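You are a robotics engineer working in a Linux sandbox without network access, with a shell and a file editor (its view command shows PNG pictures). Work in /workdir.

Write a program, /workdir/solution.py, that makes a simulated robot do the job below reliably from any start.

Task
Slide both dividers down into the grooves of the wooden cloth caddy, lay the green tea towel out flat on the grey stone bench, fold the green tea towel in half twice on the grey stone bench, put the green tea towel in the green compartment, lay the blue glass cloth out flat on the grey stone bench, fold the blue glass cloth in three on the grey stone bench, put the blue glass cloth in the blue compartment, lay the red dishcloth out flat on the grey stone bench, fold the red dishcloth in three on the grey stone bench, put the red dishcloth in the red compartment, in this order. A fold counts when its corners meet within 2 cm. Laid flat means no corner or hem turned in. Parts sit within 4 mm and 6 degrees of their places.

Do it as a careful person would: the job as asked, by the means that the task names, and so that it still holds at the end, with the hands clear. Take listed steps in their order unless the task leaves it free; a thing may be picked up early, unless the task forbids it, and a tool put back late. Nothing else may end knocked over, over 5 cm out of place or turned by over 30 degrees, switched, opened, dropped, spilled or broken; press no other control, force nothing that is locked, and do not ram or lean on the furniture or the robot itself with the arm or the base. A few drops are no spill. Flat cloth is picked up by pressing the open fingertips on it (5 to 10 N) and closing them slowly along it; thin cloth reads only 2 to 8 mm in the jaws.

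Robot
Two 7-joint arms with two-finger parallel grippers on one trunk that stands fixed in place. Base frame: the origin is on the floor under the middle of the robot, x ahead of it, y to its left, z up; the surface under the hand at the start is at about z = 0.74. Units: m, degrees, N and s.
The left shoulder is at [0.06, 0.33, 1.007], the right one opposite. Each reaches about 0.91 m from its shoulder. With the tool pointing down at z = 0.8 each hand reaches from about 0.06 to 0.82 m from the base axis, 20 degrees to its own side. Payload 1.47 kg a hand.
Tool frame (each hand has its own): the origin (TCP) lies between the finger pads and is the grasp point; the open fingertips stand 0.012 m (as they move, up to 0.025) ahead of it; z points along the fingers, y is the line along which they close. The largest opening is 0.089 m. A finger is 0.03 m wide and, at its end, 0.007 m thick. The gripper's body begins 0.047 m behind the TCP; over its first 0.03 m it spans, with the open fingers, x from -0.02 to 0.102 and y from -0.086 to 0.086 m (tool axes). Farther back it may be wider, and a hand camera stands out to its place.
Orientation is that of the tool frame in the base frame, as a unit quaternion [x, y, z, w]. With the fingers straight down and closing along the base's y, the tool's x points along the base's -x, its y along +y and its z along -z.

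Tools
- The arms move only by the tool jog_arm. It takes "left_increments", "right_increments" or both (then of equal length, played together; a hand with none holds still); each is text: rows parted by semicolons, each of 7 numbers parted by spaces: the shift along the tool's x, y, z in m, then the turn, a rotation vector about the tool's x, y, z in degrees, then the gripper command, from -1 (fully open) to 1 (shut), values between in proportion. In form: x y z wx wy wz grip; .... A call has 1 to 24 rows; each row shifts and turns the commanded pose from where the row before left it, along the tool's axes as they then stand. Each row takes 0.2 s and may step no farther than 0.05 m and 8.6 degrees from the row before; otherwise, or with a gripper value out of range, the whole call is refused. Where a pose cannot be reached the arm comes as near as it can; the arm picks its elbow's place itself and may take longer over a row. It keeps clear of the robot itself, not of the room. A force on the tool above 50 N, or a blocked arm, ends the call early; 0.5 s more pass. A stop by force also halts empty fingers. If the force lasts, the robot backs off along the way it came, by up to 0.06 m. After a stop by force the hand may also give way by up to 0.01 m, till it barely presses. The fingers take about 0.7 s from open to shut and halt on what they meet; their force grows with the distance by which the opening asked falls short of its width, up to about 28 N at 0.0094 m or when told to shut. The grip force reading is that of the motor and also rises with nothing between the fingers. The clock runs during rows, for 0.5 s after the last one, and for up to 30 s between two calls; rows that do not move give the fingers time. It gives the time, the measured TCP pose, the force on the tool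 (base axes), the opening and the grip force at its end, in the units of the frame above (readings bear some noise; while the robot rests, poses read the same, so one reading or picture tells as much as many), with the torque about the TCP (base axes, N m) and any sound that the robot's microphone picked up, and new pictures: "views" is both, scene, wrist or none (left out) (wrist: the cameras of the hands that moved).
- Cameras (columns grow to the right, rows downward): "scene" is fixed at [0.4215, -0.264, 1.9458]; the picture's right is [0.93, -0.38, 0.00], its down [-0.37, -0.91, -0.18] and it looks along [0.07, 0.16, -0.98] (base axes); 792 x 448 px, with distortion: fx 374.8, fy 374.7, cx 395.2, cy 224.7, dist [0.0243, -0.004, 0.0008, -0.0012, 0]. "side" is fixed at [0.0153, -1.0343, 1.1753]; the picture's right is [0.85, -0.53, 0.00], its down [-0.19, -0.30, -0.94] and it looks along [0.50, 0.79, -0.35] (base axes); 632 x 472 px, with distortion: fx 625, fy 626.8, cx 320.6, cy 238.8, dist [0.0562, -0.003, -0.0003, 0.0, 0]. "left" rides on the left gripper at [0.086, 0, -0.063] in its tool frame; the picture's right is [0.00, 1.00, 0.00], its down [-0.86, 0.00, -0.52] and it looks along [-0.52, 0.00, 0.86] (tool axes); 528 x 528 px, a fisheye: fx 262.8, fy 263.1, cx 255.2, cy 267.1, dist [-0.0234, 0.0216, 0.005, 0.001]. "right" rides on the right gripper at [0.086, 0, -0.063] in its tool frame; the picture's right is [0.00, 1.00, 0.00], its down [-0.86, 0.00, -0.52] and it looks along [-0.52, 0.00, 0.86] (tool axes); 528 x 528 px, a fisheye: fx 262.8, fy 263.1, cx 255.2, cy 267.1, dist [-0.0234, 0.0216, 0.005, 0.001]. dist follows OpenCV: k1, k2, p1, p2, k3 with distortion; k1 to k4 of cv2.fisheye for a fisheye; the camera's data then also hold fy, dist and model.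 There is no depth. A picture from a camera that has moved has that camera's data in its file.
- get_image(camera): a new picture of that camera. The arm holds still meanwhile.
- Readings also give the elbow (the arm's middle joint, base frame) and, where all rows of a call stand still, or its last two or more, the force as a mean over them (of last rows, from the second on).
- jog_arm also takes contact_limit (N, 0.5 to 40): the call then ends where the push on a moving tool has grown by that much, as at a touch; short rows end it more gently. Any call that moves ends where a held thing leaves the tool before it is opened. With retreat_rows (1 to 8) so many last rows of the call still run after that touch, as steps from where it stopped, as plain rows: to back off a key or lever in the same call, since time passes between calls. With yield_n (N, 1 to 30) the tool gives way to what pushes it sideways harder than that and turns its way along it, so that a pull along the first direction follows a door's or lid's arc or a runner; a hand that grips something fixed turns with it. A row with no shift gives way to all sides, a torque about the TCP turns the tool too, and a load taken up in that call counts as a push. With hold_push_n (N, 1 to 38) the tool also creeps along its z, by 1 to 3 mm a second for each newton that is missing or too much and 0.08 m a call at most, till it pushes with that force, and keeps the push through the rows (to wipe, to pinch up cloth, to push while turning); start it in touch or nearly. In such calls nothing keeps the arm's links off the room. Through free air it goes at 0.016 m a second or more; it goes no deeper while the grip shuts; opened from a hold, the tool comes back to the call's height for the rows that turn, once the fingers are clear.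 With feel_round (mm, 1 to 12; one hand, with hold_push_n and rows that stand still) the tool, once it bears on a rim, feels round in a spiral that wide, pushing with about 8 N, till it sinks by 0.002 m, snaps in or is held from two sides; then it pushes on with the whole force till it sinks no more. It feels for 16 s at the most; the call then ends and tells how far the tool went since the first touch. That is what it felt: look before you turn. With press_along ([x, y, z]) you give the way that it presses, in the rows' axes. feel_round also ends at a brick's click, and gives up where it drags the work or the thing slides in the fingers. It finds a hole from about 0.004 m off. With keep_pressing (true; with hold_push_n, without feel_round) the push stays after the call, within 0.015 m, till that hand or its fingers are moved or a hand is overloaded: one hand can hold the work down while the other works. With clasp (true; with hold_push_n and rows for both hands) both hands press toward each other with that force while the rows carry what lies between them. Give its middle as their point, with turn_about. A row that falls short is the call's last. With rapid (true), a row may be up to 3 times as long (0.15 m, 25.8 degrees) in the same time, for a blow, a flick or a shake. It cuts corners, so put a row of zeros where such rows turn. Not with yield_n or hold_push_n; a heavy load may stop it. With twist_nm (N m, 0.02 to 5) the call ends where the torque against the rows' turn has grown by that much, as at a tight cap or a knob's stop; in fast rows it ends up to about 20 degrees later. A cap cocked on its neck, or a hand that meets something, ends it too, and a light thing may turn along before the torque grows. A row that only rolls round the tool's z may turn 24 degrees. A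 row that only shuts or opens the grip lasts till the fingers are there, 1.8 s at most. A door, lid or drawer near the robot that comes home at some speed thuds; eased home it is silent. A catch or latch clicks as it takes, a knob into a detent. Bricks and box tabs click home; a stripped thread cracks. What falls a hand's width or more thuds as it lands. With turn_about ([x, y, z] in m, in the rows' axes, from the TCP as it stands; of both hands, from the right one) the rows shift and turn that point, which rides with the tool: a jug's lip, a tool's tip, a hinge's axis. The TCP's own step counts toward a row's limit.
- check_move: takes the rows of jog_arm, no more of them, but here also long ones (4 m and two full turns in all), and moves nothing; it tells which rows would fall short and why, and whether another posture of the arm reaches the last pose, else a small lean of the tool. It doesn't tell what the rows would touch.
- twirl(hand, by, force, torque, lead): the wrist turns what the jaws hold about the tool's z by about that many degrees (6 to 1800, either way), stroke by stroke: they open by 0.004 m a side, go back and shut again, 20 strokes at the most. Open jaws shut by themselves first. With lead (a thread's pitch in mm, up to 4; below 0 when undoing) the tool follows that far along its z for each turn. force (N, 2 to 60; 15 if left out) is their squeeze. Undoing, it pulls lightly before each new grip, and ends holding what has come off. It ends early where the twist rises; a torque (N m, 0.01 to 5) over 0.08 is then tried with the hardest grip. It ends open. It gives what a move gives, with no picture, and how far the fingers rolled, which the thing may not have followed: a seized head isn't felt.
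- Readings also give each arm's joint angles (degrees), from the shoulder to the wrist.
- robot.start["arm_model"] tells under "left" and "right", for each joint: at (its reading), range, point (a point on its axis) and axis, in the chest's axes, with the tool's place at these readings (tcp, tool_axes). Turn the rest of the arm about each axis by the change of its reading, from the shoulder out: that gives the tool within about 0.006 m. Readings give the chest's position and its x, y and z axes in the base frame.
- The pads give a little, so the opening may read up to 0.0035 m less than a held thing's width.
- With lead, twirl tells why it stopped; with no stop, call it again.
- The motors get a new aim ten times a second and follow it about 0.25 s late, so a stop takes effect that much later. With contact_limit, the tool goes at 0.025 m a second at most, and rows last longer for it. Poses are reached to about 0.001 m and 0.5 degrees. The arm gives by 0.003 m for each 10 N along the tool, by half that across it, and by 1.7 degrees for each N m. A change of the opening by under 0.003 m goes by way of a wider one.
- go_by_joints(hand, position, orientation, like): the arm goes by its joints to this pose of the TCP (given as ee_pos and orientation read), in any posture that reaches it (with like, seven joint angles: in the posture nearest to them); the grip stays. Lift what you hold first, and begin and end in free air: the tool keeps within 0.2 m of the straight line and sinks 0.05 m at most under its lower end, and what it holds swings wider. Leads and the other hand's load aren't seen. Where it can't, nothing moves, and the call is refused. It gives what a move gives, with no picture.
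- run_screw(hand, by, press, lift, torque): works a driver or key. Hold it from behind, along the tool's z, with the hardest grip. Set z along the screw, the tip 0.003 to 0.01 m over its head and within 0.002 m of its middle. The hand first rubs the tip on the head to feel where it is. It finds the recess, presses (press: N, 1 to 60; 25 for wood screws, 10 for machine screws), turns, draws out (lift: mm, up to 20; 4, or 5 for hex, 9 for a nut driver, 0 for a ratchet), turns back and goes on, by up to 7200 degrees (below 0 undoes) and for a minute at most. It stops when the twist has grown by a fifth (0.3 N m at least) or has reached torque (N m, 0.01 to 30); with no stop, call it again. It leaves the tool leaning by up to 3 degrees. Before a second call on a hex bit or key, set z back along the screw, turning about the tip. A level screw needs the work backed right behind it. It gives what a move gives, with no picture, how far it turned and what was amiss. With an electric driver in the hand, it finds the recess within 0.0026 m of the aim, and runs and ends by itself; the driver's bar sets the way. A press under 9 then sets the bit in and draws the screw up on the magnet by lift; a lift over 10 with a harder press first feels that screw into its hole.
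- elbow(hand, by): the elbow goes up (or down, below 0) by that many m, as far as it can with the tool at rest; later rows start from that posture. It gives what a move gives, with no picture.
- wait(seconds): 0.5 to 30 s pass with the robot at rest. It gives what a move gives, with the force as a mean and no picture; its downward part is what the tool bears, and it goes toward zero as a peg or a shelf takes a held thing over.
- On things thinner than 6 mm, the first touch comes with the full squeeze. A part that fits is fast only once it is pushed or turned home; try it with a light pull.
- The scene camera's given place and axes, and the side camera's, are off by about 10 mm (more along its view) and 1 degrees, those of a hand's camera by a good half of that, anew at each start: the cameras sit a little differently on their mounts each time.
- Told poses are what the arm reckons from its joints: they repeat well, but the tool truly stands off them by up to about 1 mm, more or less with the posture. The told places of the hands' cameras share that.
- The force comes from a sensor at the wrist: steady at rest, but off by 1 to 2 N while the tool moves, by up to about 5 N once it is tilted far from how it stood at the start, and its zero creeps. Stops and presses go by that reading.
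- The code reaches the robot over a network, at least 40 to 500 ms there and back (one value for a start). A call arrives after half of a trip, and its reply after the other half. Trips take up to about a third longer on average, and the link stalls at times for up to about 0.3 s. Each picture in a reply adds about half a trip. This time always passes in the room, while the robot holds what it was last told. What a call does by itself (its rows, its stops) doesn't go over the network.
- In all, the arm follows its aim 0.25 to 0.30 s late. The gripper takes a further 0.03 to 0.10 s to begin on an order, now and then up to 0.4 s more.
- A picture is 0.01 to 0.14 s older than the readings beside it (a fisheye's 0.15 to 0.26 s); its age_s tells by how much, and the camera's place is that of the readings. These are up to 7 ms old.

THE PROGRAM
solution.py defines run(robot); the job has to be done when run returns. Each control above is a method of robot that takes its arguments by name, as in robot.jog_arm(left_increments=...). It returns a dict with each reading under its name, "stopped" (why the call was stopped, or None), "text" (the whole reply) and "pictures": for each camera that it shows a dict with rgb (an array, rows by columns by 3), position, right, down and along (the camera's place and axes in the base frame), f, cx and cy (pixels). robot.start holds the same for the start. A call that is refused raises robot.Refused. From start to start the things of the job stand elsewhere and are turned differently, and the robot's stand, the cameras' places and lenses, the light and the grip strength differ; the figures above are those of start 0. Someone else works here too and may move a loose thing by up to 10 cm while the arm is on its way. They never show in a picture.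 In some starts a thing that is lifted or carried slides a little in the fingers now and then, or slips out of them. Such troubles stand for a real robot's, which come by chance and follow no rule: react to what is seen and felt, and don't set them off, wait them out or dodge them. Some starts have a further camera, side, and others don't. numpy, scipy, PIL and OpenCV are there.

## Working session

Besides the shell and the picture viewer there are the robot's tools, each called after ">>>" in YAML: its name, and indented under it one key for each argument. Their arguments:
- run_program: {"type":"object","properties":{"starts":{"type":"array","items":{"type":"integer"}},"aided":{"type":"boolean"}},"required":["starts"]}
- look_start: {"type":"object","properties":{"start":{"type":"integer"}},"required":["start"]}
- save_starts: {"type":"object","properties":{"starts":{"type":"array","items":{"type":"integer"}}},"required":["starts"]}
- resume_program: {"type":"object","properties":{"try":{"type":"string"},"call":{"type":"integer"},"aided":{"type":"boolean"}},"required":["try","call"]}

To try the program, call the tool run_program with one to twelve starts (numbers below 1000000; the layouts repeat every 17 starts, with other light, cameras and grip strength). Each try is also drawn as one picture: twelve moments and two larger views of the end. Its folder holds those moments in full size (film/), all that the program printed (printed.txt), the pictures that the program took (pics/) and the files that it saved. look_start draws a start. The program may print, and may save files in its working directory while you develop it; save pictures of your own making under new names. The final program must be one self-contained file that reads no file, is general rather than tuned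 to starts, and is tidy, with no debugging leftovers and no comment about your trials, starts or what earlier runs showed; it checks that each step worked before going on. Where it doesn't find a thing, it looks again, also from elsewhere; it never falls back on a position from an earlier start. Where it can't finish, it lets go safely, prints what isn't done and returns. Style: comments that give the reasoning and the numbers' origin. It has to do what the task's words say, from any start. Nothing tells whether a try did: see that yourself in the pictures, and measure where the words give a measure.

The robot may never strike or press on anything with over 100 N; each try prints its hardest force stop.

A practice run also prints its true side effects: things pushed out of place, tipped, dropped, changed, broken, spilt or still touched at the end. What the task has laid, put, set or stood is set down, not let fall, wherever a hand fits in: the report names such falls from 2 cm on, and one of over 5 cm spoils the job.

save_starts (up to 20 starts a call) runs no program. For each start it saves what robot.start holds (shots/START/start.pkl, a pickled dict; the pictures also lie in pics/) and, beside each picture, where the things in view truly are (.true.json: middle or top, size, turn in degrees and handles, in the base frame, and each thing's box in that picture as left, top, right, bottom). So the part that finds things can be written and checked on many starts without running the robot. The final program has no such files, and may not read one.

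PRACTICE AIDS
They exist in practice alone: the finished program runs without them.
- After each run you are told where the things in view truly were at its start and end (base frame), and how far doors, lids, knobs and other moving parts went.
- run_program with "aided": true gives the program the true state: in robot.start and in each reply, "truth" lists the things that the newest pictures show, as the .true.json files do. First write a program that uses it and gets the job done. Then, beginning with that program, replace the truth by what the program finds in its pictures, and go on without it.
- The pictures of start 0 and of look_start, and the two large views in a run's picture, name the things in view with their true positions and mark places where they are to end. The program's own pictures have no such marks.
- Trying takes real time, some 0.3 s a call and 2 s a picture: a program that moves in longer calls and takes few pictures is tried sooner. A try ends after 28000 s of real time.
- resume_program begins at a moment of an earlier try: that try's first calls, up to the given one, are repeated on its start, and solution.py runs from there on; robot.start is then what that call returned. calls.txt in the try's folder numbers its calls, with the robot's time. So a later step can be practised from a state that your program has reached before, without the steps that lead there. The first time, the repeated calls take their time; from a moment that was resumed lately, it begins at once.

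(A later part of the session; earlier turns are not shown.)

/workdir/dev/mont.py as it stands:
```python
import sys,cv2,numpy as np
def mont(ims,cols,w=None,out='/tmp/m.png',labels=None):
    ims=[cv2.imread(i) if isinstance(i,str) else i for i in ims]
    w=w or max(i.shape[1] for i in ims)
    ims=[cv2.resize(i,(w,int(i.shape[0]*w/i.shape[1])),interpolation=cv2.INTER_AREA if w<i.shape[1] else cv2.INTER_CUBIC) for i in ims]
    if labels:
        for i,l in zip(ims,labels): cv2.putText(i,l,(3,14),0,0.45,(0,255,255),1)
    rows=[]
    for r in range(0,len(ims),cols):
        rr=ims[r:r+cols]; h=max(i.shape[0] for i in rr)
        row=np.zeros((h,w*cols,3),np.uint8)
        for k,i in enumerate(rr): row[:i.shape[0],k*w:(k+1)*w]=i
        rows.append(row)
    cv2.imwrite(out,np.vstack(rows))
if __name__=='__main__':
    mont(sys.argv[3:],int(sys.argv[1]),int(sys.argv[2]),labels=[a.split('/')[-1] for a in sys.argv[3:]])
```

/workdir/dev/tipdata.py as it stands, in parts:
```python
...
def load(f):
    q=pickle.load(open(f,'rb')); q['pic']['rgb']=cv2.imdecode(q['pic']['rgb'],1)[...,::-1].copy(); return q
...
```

```bash
cd /workdir/dev; cat src/b_vision.py src/e_work.py devlog.py lay.py build.py st.sh show.sh mk.py b58.py
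```

```text
# ---------------------------------------------------------------- pictures

class View:
    """A picture with its camera. mount (shift in m, turn in degrees, in the camera's own axes)
    corrects the told place of the camera."""

    def __init__(self, picture, mount=np.zeros(6)):
        self.picture, self.rgb = picture, picture["rgb"]
        told = np.array([picture[k] for k in ("right", "down", "along")], float).T
        told = Rotation.from_matrix(told).as_matrix()
        self.position = np.asarray(picture["position"], float) + told @ mount[:3]
        self.axes = told @ turned(mount[3:])
        self.fisheye = picture.get("model") == "fisheye"

    def pixels(self, points):
        """Columns and rows of points in the base frame; far off the picture for what is not in view."""
        pic = self.picture
        q = (np.asarray(points, float) - self.position) @ self.axes
        k = np.r_[pic.get("dist", []), np.zeros(5)]
        off_axis = np.hypot(q[..., 0], q[..., 1]) + 1e-12
        angle = np.arctan2(off_axis, q[..., 2])
        if self.fisheye:
            a2 = angle ** 2
            scale = angle * (1 + a2 * (k[0] + a2 * (k[1] + a2 * (k[2] + a2 * k[3])))) / off_axis
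            x, y = q[..., 0] * scale, q[..., 1] * scale
        else:
            depth = np.maximum(q[..., 2], 1e-3)
            u, v = q[..., 0] / depth, q[..., 1] / depth
            r2 = u * u + v * v
            scale = 1 + r2 * (k[0] + r2 * (k[1] + r2 * k[4]))
            x = u * scale + 2 * k[2] * u * v + k[3] * (r2 + 2 * u * u)
            y = v * scale + 2 * k[3] * u * v + k[2] * (r2 + 2 * v * v)
        out = np.stack([pic["f"] * x + pic["cx"], pic.get("fy", pic["f"]) * y + pic["cy"]], axis=-1)
        out[angle > 1.05] = -1000  # the fisheye's picture circle ends about 61 degrees off its axis
        return out

    def sample(self, points, layer=None):
        """The picture (or a layer of its size) at a two-dimensional array of points."""
        layer = self.rgb if layer is None else layer
        return cv2.remap(layer.astype(np.float32), self.pixels(points).astype(np.float32), None, cv2.INTER_LINEAR)

    def sees(self, points):
        """Which points are in the picture and, for a hand's camera, above the fingers in it."""
        px = self.pixels(points)
        rows, columns = self.rgb.shape[:2]
        last_row = self.picture["cy"] + 0.10 * self.picture["f"] if self.fisheye else rows - 2
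        return (px[..., 0] > 1) & (px[..., 0] < columns - 2) & (px[..., 1] > 1) & (px[..., 1] < last_row)


class Grid:
    """A patch of a level plane, for seeing pictures from straight above. Rows go along x."""

    def __init__(self, low, high, z, cell):
        self.low, self.cell = np.array(low, float), cell
        x, y = (np.arange(low[i], high[i], cell) for i in (0, 1))
        self.xy = np.stack(np.meshgrid(x, y, indexing="ij"), axis=-1)
        self.points = at(self.xy, z)

    def value(self, layer, xy):
        index = (np.asarray(xy) - self.low) / self.cell
        flat = index.reshape(-1, 2).T
        return ndimage.map_coordinates(layer.astype(np.float32), flat, order=1).reshape(index.shape[:-1])

    def disc(self, radius):
        size = 2 * int(round(radius / self.cell)) + 1
        return cv2.getStructuringElement(cv2.MORPH_ELLIPSE, (size, size))


def balanced(picture):
    """The picture with its colour cast and exposure taken out: the stone becomes a grey of 120."""
    view = View(picture)
    grid = Grid((0.34, -0.95), (0.78, 0.48), BENCH_Z, 0.008)
    distance = np.linalg.norm(grid.points - view.position, axis=-1)
    rgb = view.sample(grid.points)[view.sees(grid.points) & (distance < 2.5 * (view.position[2] - BENCH_Z))]
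    pale = rgb[(rgb.min(axis=1) > 0.72 * rgb.max(axis=1)) & (rgb.min(axis=1) > 25)]
    if len(pale) < 30:
        return picture
    return {**picture, "rgb": (picture["rgb"] * (120 / np.median(pale, axis=0))).astype(np.float32)}


def tint(rgb, colour):
    """How strongly a pixel shows the colour, whatever the brightness: about 0 for stone, walls and
    white, 0.3 to 0.6 for the dyed cloths and the caddy's floors."""
    r, g, b = np.moveaxis(np.asarray(rgb, np.float32), -1, 0)
    if colour == "green":
        return (g - np.maximum(r, b)) / (g + 8)
    if colour == "blue":
        return (b - np.maximum(r, g)) / (b + 8)
    # Wood is reddish too, but its green stands well above its blue.
    return (r - g - 1.5 * np.abs(g - b)) / (r + 8)
# ---------------------------------------------------------------- the workplace

class Workplace(Arms):
    """The arms together with what is known of the room: bench, walls, caddy and camera mounts."""

    def __init__(self, robot):
        super().__init__(robot)
        self.mount = {camera: np.zeros(6) for camera in (*HANDS, "scene")}
        self.caddy = self.tray = None
        self.front, self.back, self.left_wall = -np.inf, np.inf, np.inf
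        self.seated = []  # the grooves that hold a divider

    def room_around(self, points):
        room = np.min([self.back - points[:, 0], self.left_wall - points[:, 1], points[:, 2] - BENCH_Z], axis=0)
        return np.minimum(room, self.from_caddy(points)) if self.caddy else room

    def from_caddy(self, points):
        beyond = np.column_stack([np.abs(self.caddy.to_own(points)) - CADDY_HALF, points[:, 2] - CADDY_RIM])
        return np.linalg.norm(np.maximum(beyond, 0), axis=1)

    def picture(self, camera):
        # A fisheye's picture is up to 0.26 s older than its told place, so the hand rests that long.
        time.sleep(0.25)
        return balanced(self.robot.get_image(camera=camera)["pictures"][camera])

    def look(self, camera):
        return View(self.picture(camera), self.mount[camera])

    def viewpoint(self, hand, xy, height, yaw):
        """A pose that shows xy on the bench in the middle of the picture's free part. That lies about
        8 degrees ahead of the plumb line of the camera, which sits 0.086 m behind the fingers."""
        ahead = 0.086 - 0.14 * (height + 0.063)
        return self.within_reach(hand, Pose(at(xy + ahead * heading(yaw), BENCH_Z + height), yaw, gap=FULL_GAP))

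    def rest(self, hand):
        """Out of the other hand's way, with the camera turned outward."""
        return Pose([0.40, 0.30 * SIDE[hand], 1.05], 180 + 80 * SIDE[hand], gap=self.asked_gap[hand])

    def rise(self, hand, z):
        pose = self.pose(hand)
        if pose.p[2] < z - 0.01:
            self.go(hand, self.within_reach(hand, pose.but(p=at(pose.p, z))))

    def survey(self):
        """Find the caddy, and use it as a target to measure how both hand cameras really sit."""
        self.swing("right", self.rest("right"))
        bench_pictures = []
        for pose in (Pose([0.52, 0.2, 1.06], 90), Pose([0.5, 0.34, 1.06], 90, lean=(0, 20))):
            self.swing("left", pose)
            bench_pictures.append(self.picture("left"))
        for _ in range(4):
            if self.calibrate_right():
                break
        else:
            raise Trouble("the caddy was not found")
        for _ in range(3):
            if self.calibrate_left():
                break
        self.front, self.back, self.left_wall = bench_limits(*(View(p, self.mount["left"]) for p in bench_pictures))
        DEV.log("bench", self.front, self.back, self.left_wall)  #DEV

    def calibrate_right(self):
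        self.swing("right", self.rest("right"))
        caddy = spot_caddy(self.look("right")) or spot_caddy(self.look("scene"))
        if caddy is None:
            return False
        # Turning the hand tells the camera's offset from the caddy's place, and shifting it tells
        # the camera's turn from the caddy's.
        pictures = []
        for turn, offset, height in ((-90, (0.05, 0.07), 0.27), (0, (-0.10, 0.0), 0.2), (90, (0.03, -0.08), 0.15)):
            target = caddy.centre + offset
            self.swing("right", self.viewpoint("right", target, height, self.middle_yaw("right", target) + turn))
            pictures.append(self.picture("right"))
        spotted = [spot_caddy(View(p), caddy) for p in pictures]
        if any(s is None or s.apart(spotted[0]) > 0.035 for s in spotted):
            return False
        fit = fit_caddy(pictures, spotted[1], np.zeros(6), ("caddy", "mount"))
        if fit:
            self.caddy, self.mount["right"] = fit
        return bool(fit)

    def calibrate_left(self):
        self.swing("right", self.viewpoint("right", self.caddy.centre * [0.85, 1] - [0, 0.17], 0.25, 100))
        pictures = []
        for yaw, offset, height in ((265, (-0.04, 0.16), 0.27), (180, (-0.08, 0.15), 0.2)):
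            self.swing("left", self.viewpoint("left", self.caddy.centre + offset, height, yaw))
            pictures.append(self.picture("left"))
        self.swing("left", self.rest("left"))
        self.go("right", self.viewpoint("right", self.caddy.centre, 0.25, 100))
        before = self.caddy
        if not self.see_caddy(self.picture("right")) or self.caddy.apart(before) > 0.003:
            return False
        fit = fit_caddy(pictures, self.caddy, np.zeros(6), ("mount",))
        if fit:
            self.mount["left"] = fit[1]
        return bool(fit)

    def see_caddy(self, picture):
        """Check the caddy's place in a picture of the right hand, and follow it if it was moved."""
        rough = spot_caddy(View(picture, self.mount["right"]), self.caddy)
        fit = rough and fit_caddy([picture], rough, self.mount["right"], ("caddy",), walls=self.seated)
        if fit:
            self.caddy = fit[0]
        elif rough and rough.apart(self.caddy) > 0.012:
            self.caddy = rough
        return bool(fit)

# ======== development logger (never in the final build)
import time, pickle, traceback
np.set_printoptions(precision=4, suppress=True, linewidth=200)
class Dev:
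    work = None
    def __init__(s): s.f = None
    def open(s, robot):
        s.r = robot; s.start = robot.start; s.Refused = robot.Refused; s.n = 0; s.f = open("log.txt", "w"); s.t0 = time.time()
        s.truth = {}; s.last = robot.start; s.focus = None
        if "arm_model" not in s.start:
            s.start = dict(robot.wait(seconds=0.5)); s.last = s.start
            s.start["arm_model"] = {"left": {"point": [[.06, .33, 0]], "axis": [[0, 0, -1]]}, "right": {"point": [[.06, -.33, 0]], "axis": [[0, 0, 1]]}}
        s.keep(s.start)
    def log(s, *a):
        if s.f: print(*a, file=s.f, flush=True)
        else: print(*a)
    def img(s, name, rgb):
        if s.f: cv2.imwrite(f"d{s.n:04d}_{name}.jpg", np.ascontiguousarray(np.clip(rgb, 0, 255).astype(np.uint8)[..., ::-1]))
    def keep(s, out):
        seen = {}
        for t in out.get("truth") or []: seen.setdefault(t["name"], []).append(t)
        s.truth.update(seen); s.seen = seen
        for cam, p in (out.get("pictures") or {}).items():
            q = dict(p); q["rgb"] = cv2.imencode(".jpg", p["rgb"][..., ::-1], [cv2.IMWRITE_JPEG_QUALITY, 97, cv2.IMWRITE_JPEG_SAMPLING_FACTOR, cv2.IMWRITE_JPEG_SAMPLING_FACTOR_444])[1]
            pickle.dump({"pic": q, "read": {k: v for k, v in s.last.items() if k not in ("pictures", "text", "truth")}, "truth": seen, "mount": s.work and s.work.mount}, open(f"p{s.n:04d}_{cam}.pkl", "wb"))
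    def cloth(s, colour):
        return [t for k, v in s.truth.items() for t in v if k.startswith(colour) and "own_corners" in t][0]
    flip = 0
    def draw(s, o, name="", quad=None, text=""):
        im = np.ascontiguousarray(np.clip(o.rgb * 1.25, 0, 255).astype(np.uint8)); P = lambda p: tuple(int(np.clip(v, -999, 999)) for v in ((np.array(p)[:2] - o.grid.low) / o.grid.cell)[::-1])
        for t in o.tips: cv2.putText(im, str(int(t.trust * 9.99)), np.array(P(t.xy + 0.014 * heading(t.outward))) + [-4, 4], 0, 0.45, (0, 0, 0))
        if quad:
            for c in quad.corners: cv2.circle(im, P(c), 1, (255, 255, 0), -1)
        if s.truth:
            for c in s.cloth(o.colour)["own_corners"]: cv2.circle(im, P(c), 3, (0, 255, 255), 1)
        cv2.putText(im, text, (2, im.shape[0] - 4), 0, 0.45, (0, 0, 0)); s.img(o.colour + name, im)
    def state(s, c, o, quad, fill, stalls):
        T = s.cloth(c.colour) if s.truth else {"lies_open": None}
        s.log("STATE", s.n, c.colour, "fill", round(fill, 2), "true", T["lies_open"], "stalls", stalls, *(["len", (quad.lengths * 1000).round().astype(int), "wav", round(quad.waviness * 1000), "miss", (quad.missing * 1000).round().astype(int), "open", c.lies_open(quad), "ready", c.lies_ready(quad)] if fill > 0.8 else []))
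        s.draw(o, "", quad if fill > 0.8 else None, f"{fill:.2f} {T['lies_open']}")
    def __getattr__(s, name):
        f = getattr(s.r, name)
        def call(**kw):
            t = time.time(); out = f(**kw); s.n += 1
            if "left_ee_pos" in out: s.last = out
            s.keep(out); L = s.last
            k = {a: (b.count(";") + 1 if a.endswith("increments") else b) for a, b in kw.items()}
            s.log(f"#{s.n} {name} {k} real {time.time()-t:.0f}/{time.time()-s.t0:.0f} sim {L['time_s']}" + (f" STOP {out['stopped']}" if out.get("stopped") else ""))
            for h in HANDS:
                if name != "check_move" and (h + "_increments" in kw or kw.get("hand") == h):
                    s.log("     ", h[0], L[h+"_ee_pos"], "F", L[h+"_contact_force"], "T", L[h+"_wrist_torque"], "gap", L[h+"_finger_gap"], L[h+"_finger_force"], "elb", np.round(L[h+"_elbow"], 2), np.round(L[h+"_joint angles"]).astype(int))
            for line in out["text"].split("\n"):
                if not line.startswith(("left_", "right_", "time_s", "chest", "taken", "stopped", "stops so")) and "joints allow" not in line: s.log("      !", line)
            if out.get("pictures") and s.focus:
                for k, v in s.seen.items():
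                    if k.startswith(s.focus) and "own_corners" in v[0]: s.log("      TRUE", v[0]["own_corners"], "open", v[0]["lies_open"], "top", v[0]["top_z"], {a: b for a, b in v[0].items() if a not in ("name", "own_corners", "lies_open", "top_z", "corners")})
            return out
        return call
DEV = Dev()
def run(robot):
    DEV.open(robot)
    try: main(DEV)
    except Exception:
        DEV.log(traceback.format_exc()); print(traceback.format_exc()[-400:])
LAY=[[0.546, -0.203, -163.0], [0.595, -0.265, 76.0], [0.461, -0.295, 90.0], [0.539, -0.272, -99.0], [0.514, -0.204, -96.0], [0.522, -0.198, 106.0], [0.544, -0.365, -95.0], [0.525, -0.223, 73.0], [0.544, -0.26, -95.0], [0.573, -0.252, 100.0], [0.528, -0.267, -91.0], [0.618, -0.291, -90.0], [0.474, -0.321, -97.0], [0.588, -0.175, -94.0], [0.495, -0.319, -84.0], [0.64, -0.311, -82.0], [0.418, -0.272, -179.0]]
def layout(w): return int(np.argmin([w.caddy.apart(Frame(*l)) for l in LAY]))
import sys,glob,re,os
os.chdir('/workdir/dev')
src="\n\n".join(open(f).read() for f in sorted(glob.glob('src/*.py')))
if '--final' in sys.argv:
    src="\n".join(l for l in src.split("\n") if not l.rstrip().endswith('#DEV'))
else:
    src=src.replace("def run(robot)","def main(robot)")+open('devlog.py').read()+open('lay.py').read()
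    open('lib.py','w').write(src)
    if '--lib' in sys.argv: sys.exit()
    for f in sys.argv[1:]: src+="\n"+open(f).read()
compile(src,'solution.py','exec')
open('/workdir/solution.py','w').write(src)
#!/bin/bash
# st.sh RUN START [pattern]
grep -E "${3:-STATE|ONE|TWO|SPAN|STROKE|RESULT|TROUBLE|Error}" /workdir/runs/$1_start$2/log.txt | sed -E 's/np.float64//g; s/array//g; s/  +/ /g' | uniq | cut -c1-${4:-150}
#!/bin/bash
# show.sh [cols width] : newest try
D=$(ls -d /workdir/runs/* | tail -1); N=$(basename $D); date +%T; echo $N
./st.sh ${N%%_*} ${N##*start} "${3:-RESULT|END|PINCH|SLACK|TROUBLE|Error|SPAN|HANG|STOWED|CARRIED|NO ROOM}" 220; python3 mont.py ${1:-6} ${2:-310} $D/d*.jpg
# mk.py RUN_DIR colour : prints a begin() that skips the survey
import sys,pickle,glob,re,numpy as np
d='/workdir/runs/'+sys.argv[1]; L=open(d+'/log.txt').read()
bench=[float(v) for v in re.search(r"bench (.*)",L)[1].split()]
caddy=[float(v) for v in re.findall(r"fit caddy \[(.*?)\]",L)[-1].split()[:3]]
m=pickle.load(open(sorted(glob.glob(d+'/p*.pkl'))[-1],'rb'))['mount']
print(f'''def begin(robot):
    w=quick(robot,{caddy},{bench},{ {k:v.tolist() for k,v in m.items()} }); DEV.focus="{sys.argv[2]}"; c=Cloth(w,DEV.focus); c.place=np.array([w.front+0.25,w.lane_middle(0.3)]); return w,c''')
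def begin(robot):
    w=quick(robot,[0.524, -0.2235, 73.1457],[0.2340000000000001, 0.7920000000000006, 0.5330000000000006],{'left': [-0.002119113070896489, 0.013355466823588595, 0.006303511670656326, 0.7080305811257567, -0.20744401090174233, -0.5658705863451586], 'right': [-0.003718970560932954, -0.0020627174267501733, -0.0058313654943428885, -1.1158617644343665, 0.491652673858368, -0.6627005382242083], 'scene': [0.0, 0.0, 0.0, 0.0, 0.0, 0.0]}); DEV.focus="blue"; c=Cloth(w,DEV.focus); c.place=np.array([w.front+0.25,w.lane_middle(0.3)]); return w,c
```

View /workdir/start0/pics/000_scene.png

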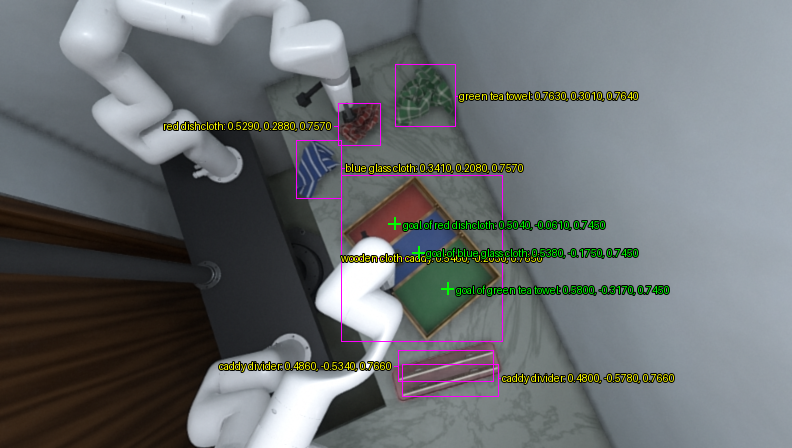

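```bash
cd /workdir/dev; cat /workdir/shots/7/pics/*scene.true.json | python3 -c "
import json,sys
for t in json.load(sys.stdin): print(json.dumps(t)[:520])"; ls /workdir/runs/022_start60 | head -80; ./st.sh 022 60 "RESULT|END|PINCH|SLACK|CARRIED" 250
```

```text
"time_s"
"things"
calls.txt
d0025_green_first.jpg
d0040_green_half.jpg
d0042_oblhalf.jpg
d0056_green_quarter.jpg
d0058_oblquarter.jpg
d0070_green_across.jpg
d0072_oblacross.jpg
d0085_green_across.jpg
d0087_oblacross.jpg
d0100_green_along.jpg
d0102_oblalong.jpg
film
film.png
log.txt
p0000_left.pkl
p0003_left.pkl
p0005_left.pkl
p0007_right.pkl
p0009_right.pkl
p0011_right.pkl
p0013_right.pkl
p0016_left.pkl
p0018_left.pkl
p0021_right.pkl
p0023_left.pkl
p0025_left.pkl
p0030_left.pkl
p0031_right.pkl
p0033_scene.pkl
p0040_left.pkl
p0042_left.pkl
p0047_left.pkl
p0048_right.pkl
p0050_scene.pkl
p0056_left.pkl
p0058_left.pkl
p0065_scene.pkl
p0070_left.pkl
p0072_left.pkl
p0080_scene.pkl
p0085_left.pkl
p0087_left.pkl
p0094_scene.pkl
p0100_left.pkl
p0102_left.pkl
pics
printed.txt
solution.py
RESULT first [[-138, -197, 6], [129, -187, 10], [-124, 186, 0], [119, 198, 11]] len [268, 384, 269, 362] mid [466, 192] top 15 0.95
PINCH {'left': (0.045, 0.0029, 17.3), 'right': (0.045, 0.0029, 5.0)}
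SLACK {'right': (0.0024, 28.0)}
END extent [[96, 123], [142, 76]] 3 17
CARRIED 177 [[27, -148, -178], [14, 122, -173], [-23, 126, -180], [6, -139, -183]]
RESULT half [[-91, -137, 0], [-68, -149, 0], [-98, 132, 10], [-83, 127, 0]] len [273, 186, 280, 190] mid [526, 114] top 17 0.51
PINCH {'left': (0.045, 0.0051, 0.0), 'right': (0.045, 0.0051, 0.5)}
SLACK {'left': (0.0024, 28.0), 'right': (0.0019, 28.2)}
END extent [[113, 122], [78, 52]] 112 -22
CARRIED 118 [[116, 80, -144], [-2, 12, -145], [-24, -88, -113], [14, -84, -119]]
RESULT quarter [[-54, -115, 13], [-46, -107, 0], [-100, 1, 0], [44, 49, 0]] len [209, 289, 123, 196] mid [543, 88] top 44 0.34
PINCH {'right': (0.045, 0.0109, 26.2)}
CARRIED 180 [[21, -3, -259], [25, 28, -148], [-3, 71, -185], [-17, -14, -259]]
RESULT across [[-34, 119, 0], [-11, 49, 0], [38, 52, 22], [69, 98, 12]] len [107, 205, 197, 227] mid [514, 137] top 48 0.28
PINCH {'right': (0.045, 0.0024, 11.0)}
SLACK {'right': (0.0019, 28.4)}
CARRIED 153 [[50, -77, -232], [33, 7, -200], [28, 88, -127], [-35, -58, -230]]
RESULT across [[-77, 13, 0], [-61, 93, 0], [18, 42, 0], [138, 45, 10]] len [266, 178, 214, 162] mid [516, 148] top 53 0.37
PINCH {'right': (0.05, 0.0045, 28.3)}
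CARRIED 190 [[-49, -32, -80], [-64, -54, -61], [-109, -79, -140], [-8, -16, -35]]
RESULT along [[-64, 66, 3], [13, 32, 0], [27, 24, 0], [143, 36, 11]] len [215, 169, 249, 154] mid [523, 101] top 59 0.34
```

```bash
cd /workdir/dev; cat /workdir/shots/7/pics/*scene.true.json | python3 -c "
import json,sys
for t in json.load(sys.stdin)['things']: print(json.dumps(t)[:600])"; python3 mont.py 6 310 /workdir/runs/022_start60/d*.jpg; for r in 020 021; do ls -d /workdir/runs/${r}_*; done; ./st.sh 021 58 "RESULT|END|PINCH|SLACK|CARRIED" 250;  ./st.sh 020 58 "RESULT|END|PINCH|SLACK|CARRIED" 250; ./st.sh 019 58 "RESULT|END|PINCH|SLACK|CARRIED" 250
```

```text
{"name": "wooden cloth caddy", "centre": [0.525, -0.223, 0.765], "size": [0.304, 0.42, 0.05], "yaw": 73.0, "tilt": 0, "foot_top_z": [0.74, 0.79], "box": [284, 105, 451, 242]}
{"name": "caddy divider", "centre": [0.42, -0.539, 0.766], "size": [0.289, 0.005, 0.045], "yaw": -5.0, "tilt": 0, "foot_top_z": [0.744, 0.789], "box": [357, 68, 388, 79]}
{"name": "caddy divider", "centre": [0.416, -0.583, 0.766], "size": [0.289, 0.005, 0.045], "yaw": -5.0, "tilt": 0, "foot_top_z": [0.744, 0.789], "box": [357, 55, 396, 66]}
{"name": "green tea towel", "centre": [0.716, 0.271, 0.763], "corners": [[0.63, 0.238, 0.741], [0.667, 0.175, 0.745], [0.798, 0.367, 0.757], [0.718, 0.426, 0.742]], "top_z": 0.804, "own_corners": [[0.631, 0.304, 0.741], [0.667, 0.175, 0.745], [0.755, 0.291, 0.757], [0.718, 0.426, 0.742]], "lies_open": 0.26, "box": [267, 309, 333, 404]}
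{"name": "grey stone bench", "top": [0.512, -0.4, 0.74], "size": [1.888, 0.564], "yaw": -90.0}
{"name": "green compartment", "top": [0.411, -0.189, 0.745], "size": [0.288, 0.17], "yaw": 73.0}
{"name": "blue glass cloth", "centre": [0.299, 0.246, 0.764], "corners": [[0.219, 0.24, 0.741], [0.252, 0.137, 0.746], [0.395, 0.249, 0.742], [0.305, 0.305, 0.741]], "top_z": 0.814, "own_corners": [[0.349, 0.293, 0.741], [0.395, 0.249, 0.742], [0.252, 0.137, 0.746], [0.318, 0.241, 0.77]], "lies_open": 0.3, "box": [442, 294, 479, 350]}
{"name": "blue compartment", "top": [0.552, -0.232, 0.745], "size": [0.288, 0.112], "yaw": 73.0}
{"name": "red dishcloth", "centre": [0.479, 0.288, 0.757], "corners": [[0.406, 0.287, 0.748], [0.442, 0.231, 0.744], [0.571, 0.323, 0.764], [0.463, 0.356, 0.755]], "top_z": 0.793, "own_corners": [[0.489, 0.296, 0.741], [0.453, 0.258, 0.741], [0.463, 0.356, 0.755], [0.538, 0.328, 0.741]], "lies_open": 0.21, "box": [353, 328, 413, 376]}
{"name": "red compartment", "top": [0.666, -0.267, 0.745], "size": [0.288, 0.112], "yaw": 73.0}
/workdir/runs/020_start58
/workdir/runs/021_start38
RESULT first [[-48, -112, 3], [46, -123, 8], [-27, 127, 18], [41, 119, 0]] len [93, 253, 72, 252] mid [519, 131] top 19 0.37
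PINCH {'right': (0.045, 0.0023, 27.9)}
CARRIED 190 [[-23, -9, -193], [40, 7, -231], [12, 88, -125], [21, -33, 12]]
RESULT across [[-53, -121, 0], [71, -1, 8], [-22, 120, 19], [-10, 80, 0]] len [106, 207, 98, 251] mid [490, 169] top 31 0.38
PINCH {'right': (0.045, 0.0052, 19.1)}
CARRIED 166 [[-45, 5, -165], [-16, -10, -189], [3, 96, -33], [0, -27, -47]]
RESULT across [[-29, -82, 0], [77, -6, 4], [-29, 111, 29], [-18, 85, 0]] len [112, 237, 100, 225] mid [491, 158] top 30 0.38
PINCH {'right': (0.05, 0.0099, 17.9)}
CARRIED 181 [[-63, -11, -155], [-41, -17, -186], [-54, 61, -74], [-8, -12, -15]]
RESULT along [[-38, -79, 0], [-15, 100, 28], [-9, 83, 0], [27, 18, 4]] len [77, 234, 120, 228] mid [478, 166] top 29 0.36
RESULT z [[-42, -114, 3], [52, -120, 8], [-34, 126, 18], [35, 122, 0]] len [94, 250, 72, 253] mid [519, 130] top 19 0.37
PINCH {'ridge': -2, 'gap': 0.045, 'N': 8, 'rows': 20, 'drift': 0.0, 'hold': True} gap 0.006 0.006 F 9.4 6.9 z 3.8 3.2
PINCH {'ridge': -2, 'gap': 0.045, 'N': 20, 'rows': 20, 'drift': 0.0, 'hold': True} gap 0.006 0.006 F 14.3 19.7 z 3.2 4.7
PINCH {'ridge': -92, 'gap': 0.06, 'N': 8, 'rows': 20, 'drift': 0.0, 'hold': True} gap 0.0052 0.0052 F 7.7 7.8 z 3.1 2.4
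PINCH {'ridge': -2, 'gap': 0.07, 'N': 8, 'rows': 20, 'drift': 0.0, 'hold': True} gap 0.0083 0.0083 F 7.8 9.4 z 3.2 5.4
PINCH {'ridge': -2, 'gap': 0.045, 'N': 4, 'rows': 20, 'drift': 0.0, 'hold': True} gap 0.0052 0.0052 F 3.3 4.1 z 6.0 6.6
PINCH {'ridge': -2, 'gap': 0.045, 'N': 8, 'rows': 20, 'drift': 0.0, 'hold': False} gap 0.0052 0.0052 F 7.3 8.5 z 3.5 2.7
PINCH {'ridge': -92, 'gap': 0.06, 'N': 8, 'rows': 20, 'drift': 0.0, 'hold': True} gap 0.0112 0.0112 F 5.7 8.0 z 3.9 5.0
PINCH {'ridge': -92, 'gap': 0.085, 'N': 8, 'rows': 20, 'drift': 0.0, 'hold': True} gap 0.0099 0.0099 F 6.9 7.8 z 0.4 1.3
RESULT end [[-31, -105, 0], [42, -123, 2], [-17, 128, 25], [42, 115, 0]] len [79, 244, 82, 271] mid [527, 132] top 30 0.35grep: /workdir/runs/021_start58/log.txt: No such file or directory
```

View /tmp/m.png

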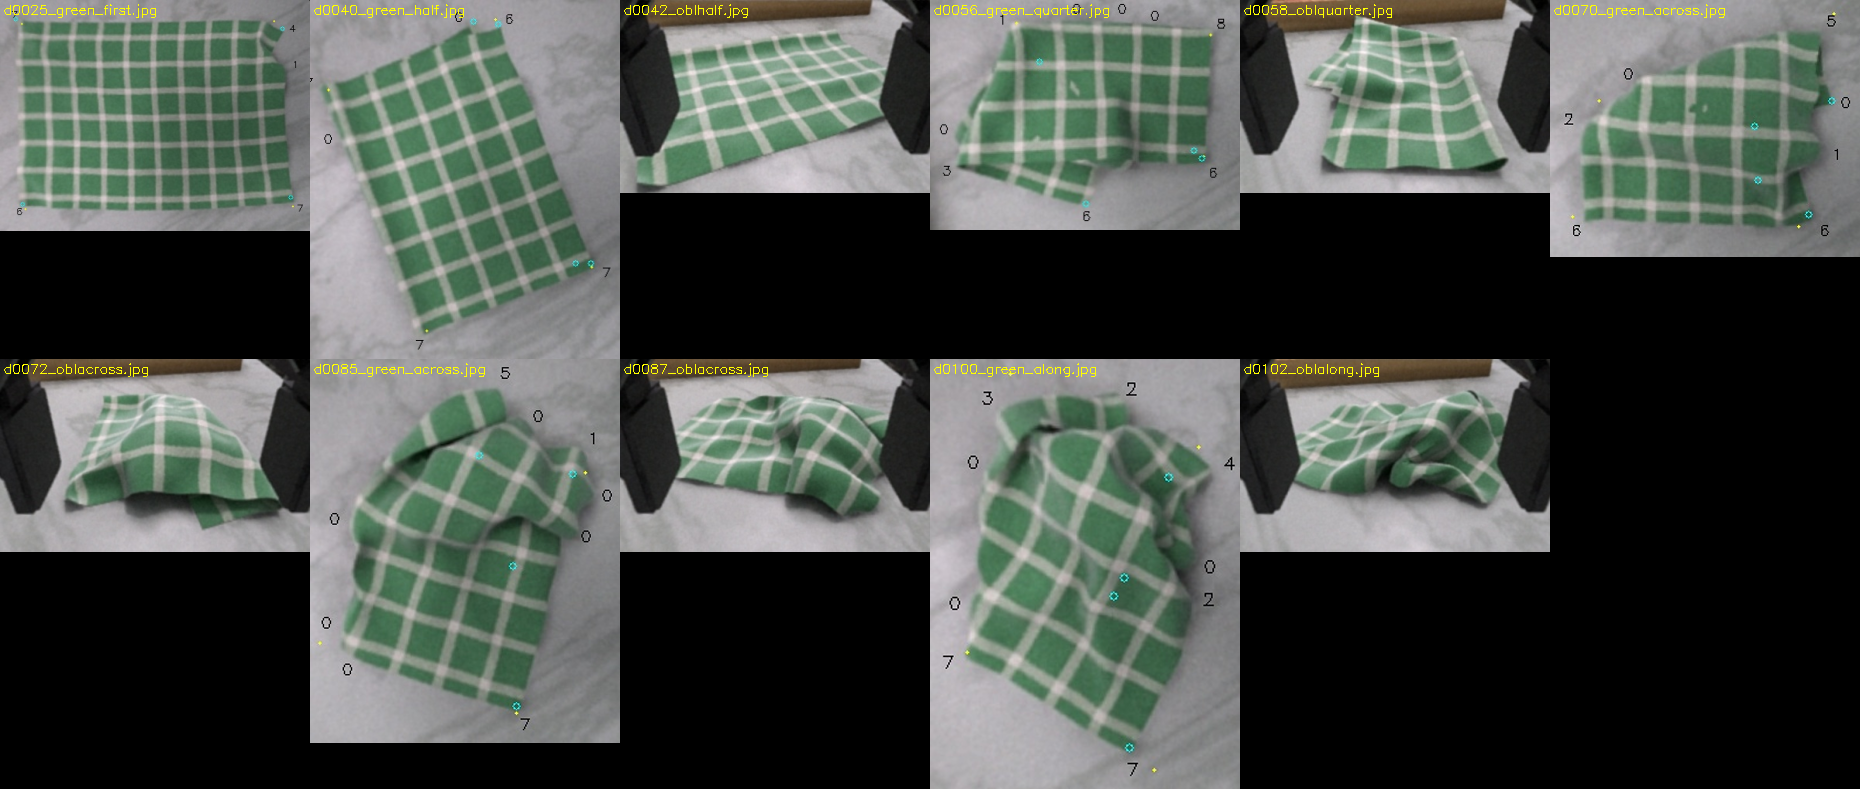

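```bash
cd /workdir/dev; ./st.sh 016 38 "RESULT|END|PINCH|SLACK|CARRIED|STOWED" 250; for r in 019_start58 020_start58 021_start38 022_start60; do echo $r; grep -B7 -m2 "^PINCH" /workdir/runs/$r/log.txt | grep -E "^#|PINCH|^ +[lr] " | sed -E 's/ T \[[^]]*\]//; s/ elb.*//' | cut -c1-200; done; python3 mont.py 5 380 /workdir/runs/016_start38/d*.jpg
```

```text
RESULT flat [[-115, -124, 0], [118, -118, 0], [-131, 105, 5], [104, 120, 12]] len [236, 240, 230, 225] mid [377, 136] top 13 0.93
RESULT flat [[-115, -124, 0], [118, -118, 0], [-131, 105, 5], [104, 120, 12]] len [236, 240, 231, 225] mid [377, 136] top 13 0.93
PINCH {'left': (0.05, 0.0024, 22.3), 'right': (0.05, 0.0032, 4.4)}
SLACK {'right': (0.0024, 27.8)}
END [(272, ([0., 0.]), ([ 6., 26.])), (272, ([0., 0.]), ([38., 4.]))]
RESULT z [[-41, -122, 0], [50, -117, 1], [-53, 116, 1], [43, 113, 15]] len [101, 232, 96, 242] mid [297, 132] top 27 0.42
PINCH {'right': (0.05, 0.0066, 13.4)}
SLACK {'right': (0.0063, 17.0)}
CARRIED 172 [[-8, -43, -180], [-44, 20, -167], [26, 48, 11], [38, -24, -20]]
STOWED [[-102, -44, 1], [-107, 9, 25], [98, 52, 4], [109, -22, 1]]
019_start58
      l [0.3607, 0.4032, 1.2997] F [-0.1, 0.0, 1.1] gap 0.0395 0.1
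#4 jog_arm {'right_increments': 10} real 2/7 sim 470.9
      r [0.5154, 0.0509, 0.7721] F [-0.2, -0.2, 0.4] gap 0.0447 0.0
#5 jog_arm {'right_increments': 6, 'hold_push_n': 8} real 4/10 sim 472.9
      r [0.5159, 0.052, 0.7666] F [-1.6, -1.7, 9.4] gap 0.0455 1.2
#6 jog_arm {'right_increments': 22, 'hold_push_n': 8} real 19/29 sim 479.4
      r [0.5163, 0.0518, 0.7682] F [0.4, -0.3, 6.9] gap 0.006 27.6
PINCH {'ridge': -2, 'gap': 0.045, 'N': 8, 'rows': 20, 'drift': 0.0, 'hold': True} gap 0.006 0.006 F 9.4 6.9 z 3.8 3.2
      r [0.5143, 0.0506, 0.8344] F [-0.1, 0.0, 0.2] gap 0.0452 0.1
#10 jog_arm {'right_increments': 6} real 2/46 sim 486.7
      r [0.5292, 0.2101, 0.7746] F [-0.2, 0.0, 0.2] gap 0.0452 0.0
#11 jog_arm {'right_increments': 6, 'hold_push_n': 20} real 6/51 sim 489.1
      r [0.5364, 0.2139, 0.7656] F [-1.3, -0.3, 14.3] gap 0.0468 3.7
#12 jog_arm {'right_increments': 22, 'hold_push_n': 20} real 63/115 sim 511.3
      r [0.5375, 0.2163, 0.7693] F [0.1, 1.4, 19.7] gap 0.006 28.0
PINCH {'ridge': -2, 'gap': 0.045, 'N': 20, 'rows': 20, 'drift': 0.0, 'hold': True} gap 0.006 0.006 F 14.3 19.7 z 3.2 4.7
020_start58
      l [0.3588, 0.4077, 1.298] F [-0.1, 0.3, 0.3] gap 0.0395 0.1
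#27 jog_arm {'right_increments': 12} real 4/50 sim 514.7
      r [0.5161, 0.0443, 0.7689] F [-0.1, 0.2, 0.4] gap 0.0447 0.1
#28 jog_arm {'right_increments': 4, 'hold_push_n': 8.0} real 5/55 sim 516.4
      r [0.5176, 0.0458, 0.7665] F [-1.5, -0.7, 8.3] gap 0.0452 1.3
#29 jog_arm {'right_increments': 22, 'hold_push_n': 8.0} real 23/78 sim 521.7
      r [0.519, 0.0665, 0.7677] F [0.1, -0.4, 7.3] gap 0.0023 27.9
PINCH {'right': (0.045, 0.0023, 27.9)}
      l [0.3615, 0.4065, 1.3005] F [-0.4, -0.1, 0.6] gap 0.04 0.0
#41 jog_arm {'right_increments': 12} real 4/138 sim 553.2
      r [0.4872, 0.0941, 0.7689] F [-0.3, -0.2, 0.6] gap 0.0447 0.5
#42 jog_arm {'right_increments': 4, 'hold_push_n': 8.0} real 4/141 sim 554.7
      r [0.4876, 0.096, 0.7654] F [-1.2, 0.2, 6.3] gap 0.0452 0.8
#43 jog_arm {'right_increments': 22, 'hold_push_n': 8.0} real 16/157 sim 559.8
      r [0.4898, 0.1161, 0.7677] F [-0.2, -2.1, 7.8] gap 0.0052 19.1
PINCH {'right': (0.045, 0.0052, 19.1)}
021_start38
      l [0.4385, 0.4544, 1.0303] F [0.4, 0.0, -0.3] gap 0.0403 0.1
#28 jog_arm {'right_increments': 16} real 4/50 sim 360.0
      r [0.2956, 0.0332, 0.7689] F [0.2, -0.4, -0.1] gap 0.0497 0.0
#29 jog_arm {'right_increments': 4, 'hold_push_n': 8.0} real 3/53 sim 361.4
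      r [0.297, 0.035, 0.7648] F [0.6, -1.7, 9.4] gap 0.0504 2.6
#30 jog_arm {'right_increments': 22, 'hold_push_n': 8.0} real 31/84 sim 376.2
      r [0.2971, 0.0349, 0.7688] F [0.5, 0.5, 8.0] gap 0.0073 11.5
PINCH {'right': (0.05, 0.0073, 11.5)}
      l [0.4401, 0.4541, 1.0295] F [0.7, 0.6, -0.7] gap 0.0392 0.0
#44 jog_arm {'right_increments': 17} real 6/166 sim 412.9
      r [0.504, 0.0468, 0.7689] F [0.4, -0.1, 0.2] gap 0.0497 0.1
#45 jog_arm {'right_increments': 4, 'hold_push_n': 8.0} real 5/171 sim 414.3
      r [0.5064, 0.0481, 0.7648] F [-0.3, -1.9, 8.4] gap 0.0504 1.6
#46 jog_arm {'right_increments': 22, 'hold_push_n': 8.0} real 29/200 sim 424.1
      r [0.5069, 0.0492, 0.7676] F [1.1, -0.6, 7.8] gap 0.0038 27.8
PINCH {'right': (0.05, 0.0038, 27.8)}
022_start60
      r [0.3574, 0.1854, 0.7694] F [0.0, -0.4, -0.3] gap 0.0448 0.2
#27 jog_arm {'left_increments': 4, 'right_increments': 4, 'hold_push_n': 8.0} real 3/54 sim 370.9
      l [0.5833, 0.1998, 0.7649] F [-1.0, 0.5, 9.2] gap 0.0456 1.2
      r [0.3583, 0.187, 0.767] F [-0.7, -1.0, 7.6] gap 0.0451 1.4
#28 jog_arm {'left_increments': 22, 'right_increments': 22, 'hold_push_n': 8.0} real 78/132 sim 396.4
      l [0.5835, 0.1988, 0.7663] F [0.1, -0.7, 8.2] gap 0.0029 17.3
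      r [0.359, 0.1873, 0.7678] F [-0.4, -0.9, 8.3] gap 0.0029 5.0
PINCH {'left': (0.045, 0.0029, 17.3), 'right': (0.045, 0.0029, 5.0)}
      r [0.5536, 0.0444, 0.7702] F [-0.1, 0.0, 1.0] gap 0.0448 0.1
#44 jog_arm {'left_increments': 4, 'right_increments': 4, 'hold_push_n': 8.0} real 5/197 sim 426.4
      l [0.4989, 0.1837, 0.7661] F [-1.2, 0.4, 8.8] gap 0.0448 1.1
      r [0.5538, 0.0453, 0.7655] F [-1.1, 0.1, 5.2] gap 0.0448 0.5
#45 jog_arm {'left_increments': 22, 'right_increments': 22, 'hold_push_n': 8.0} real 16/214 sim 431.3 STOP stopped in row 19 (right hand): the held thing left the tool; the commanded pose is now the m
      l [0.4998, 0.1837, 0.7677] F [0.6, 0.1, 1.7] gap 0.0051 0.0
      r [0.5546, 0.0465, 0.7668] F [0.3, 0.0, 1.3] gap 0.0051 0.5
PINCH {'left': (0.045, 0.0051, 0.0), 'right': (0.045, 0.0051, 0.5)}
```

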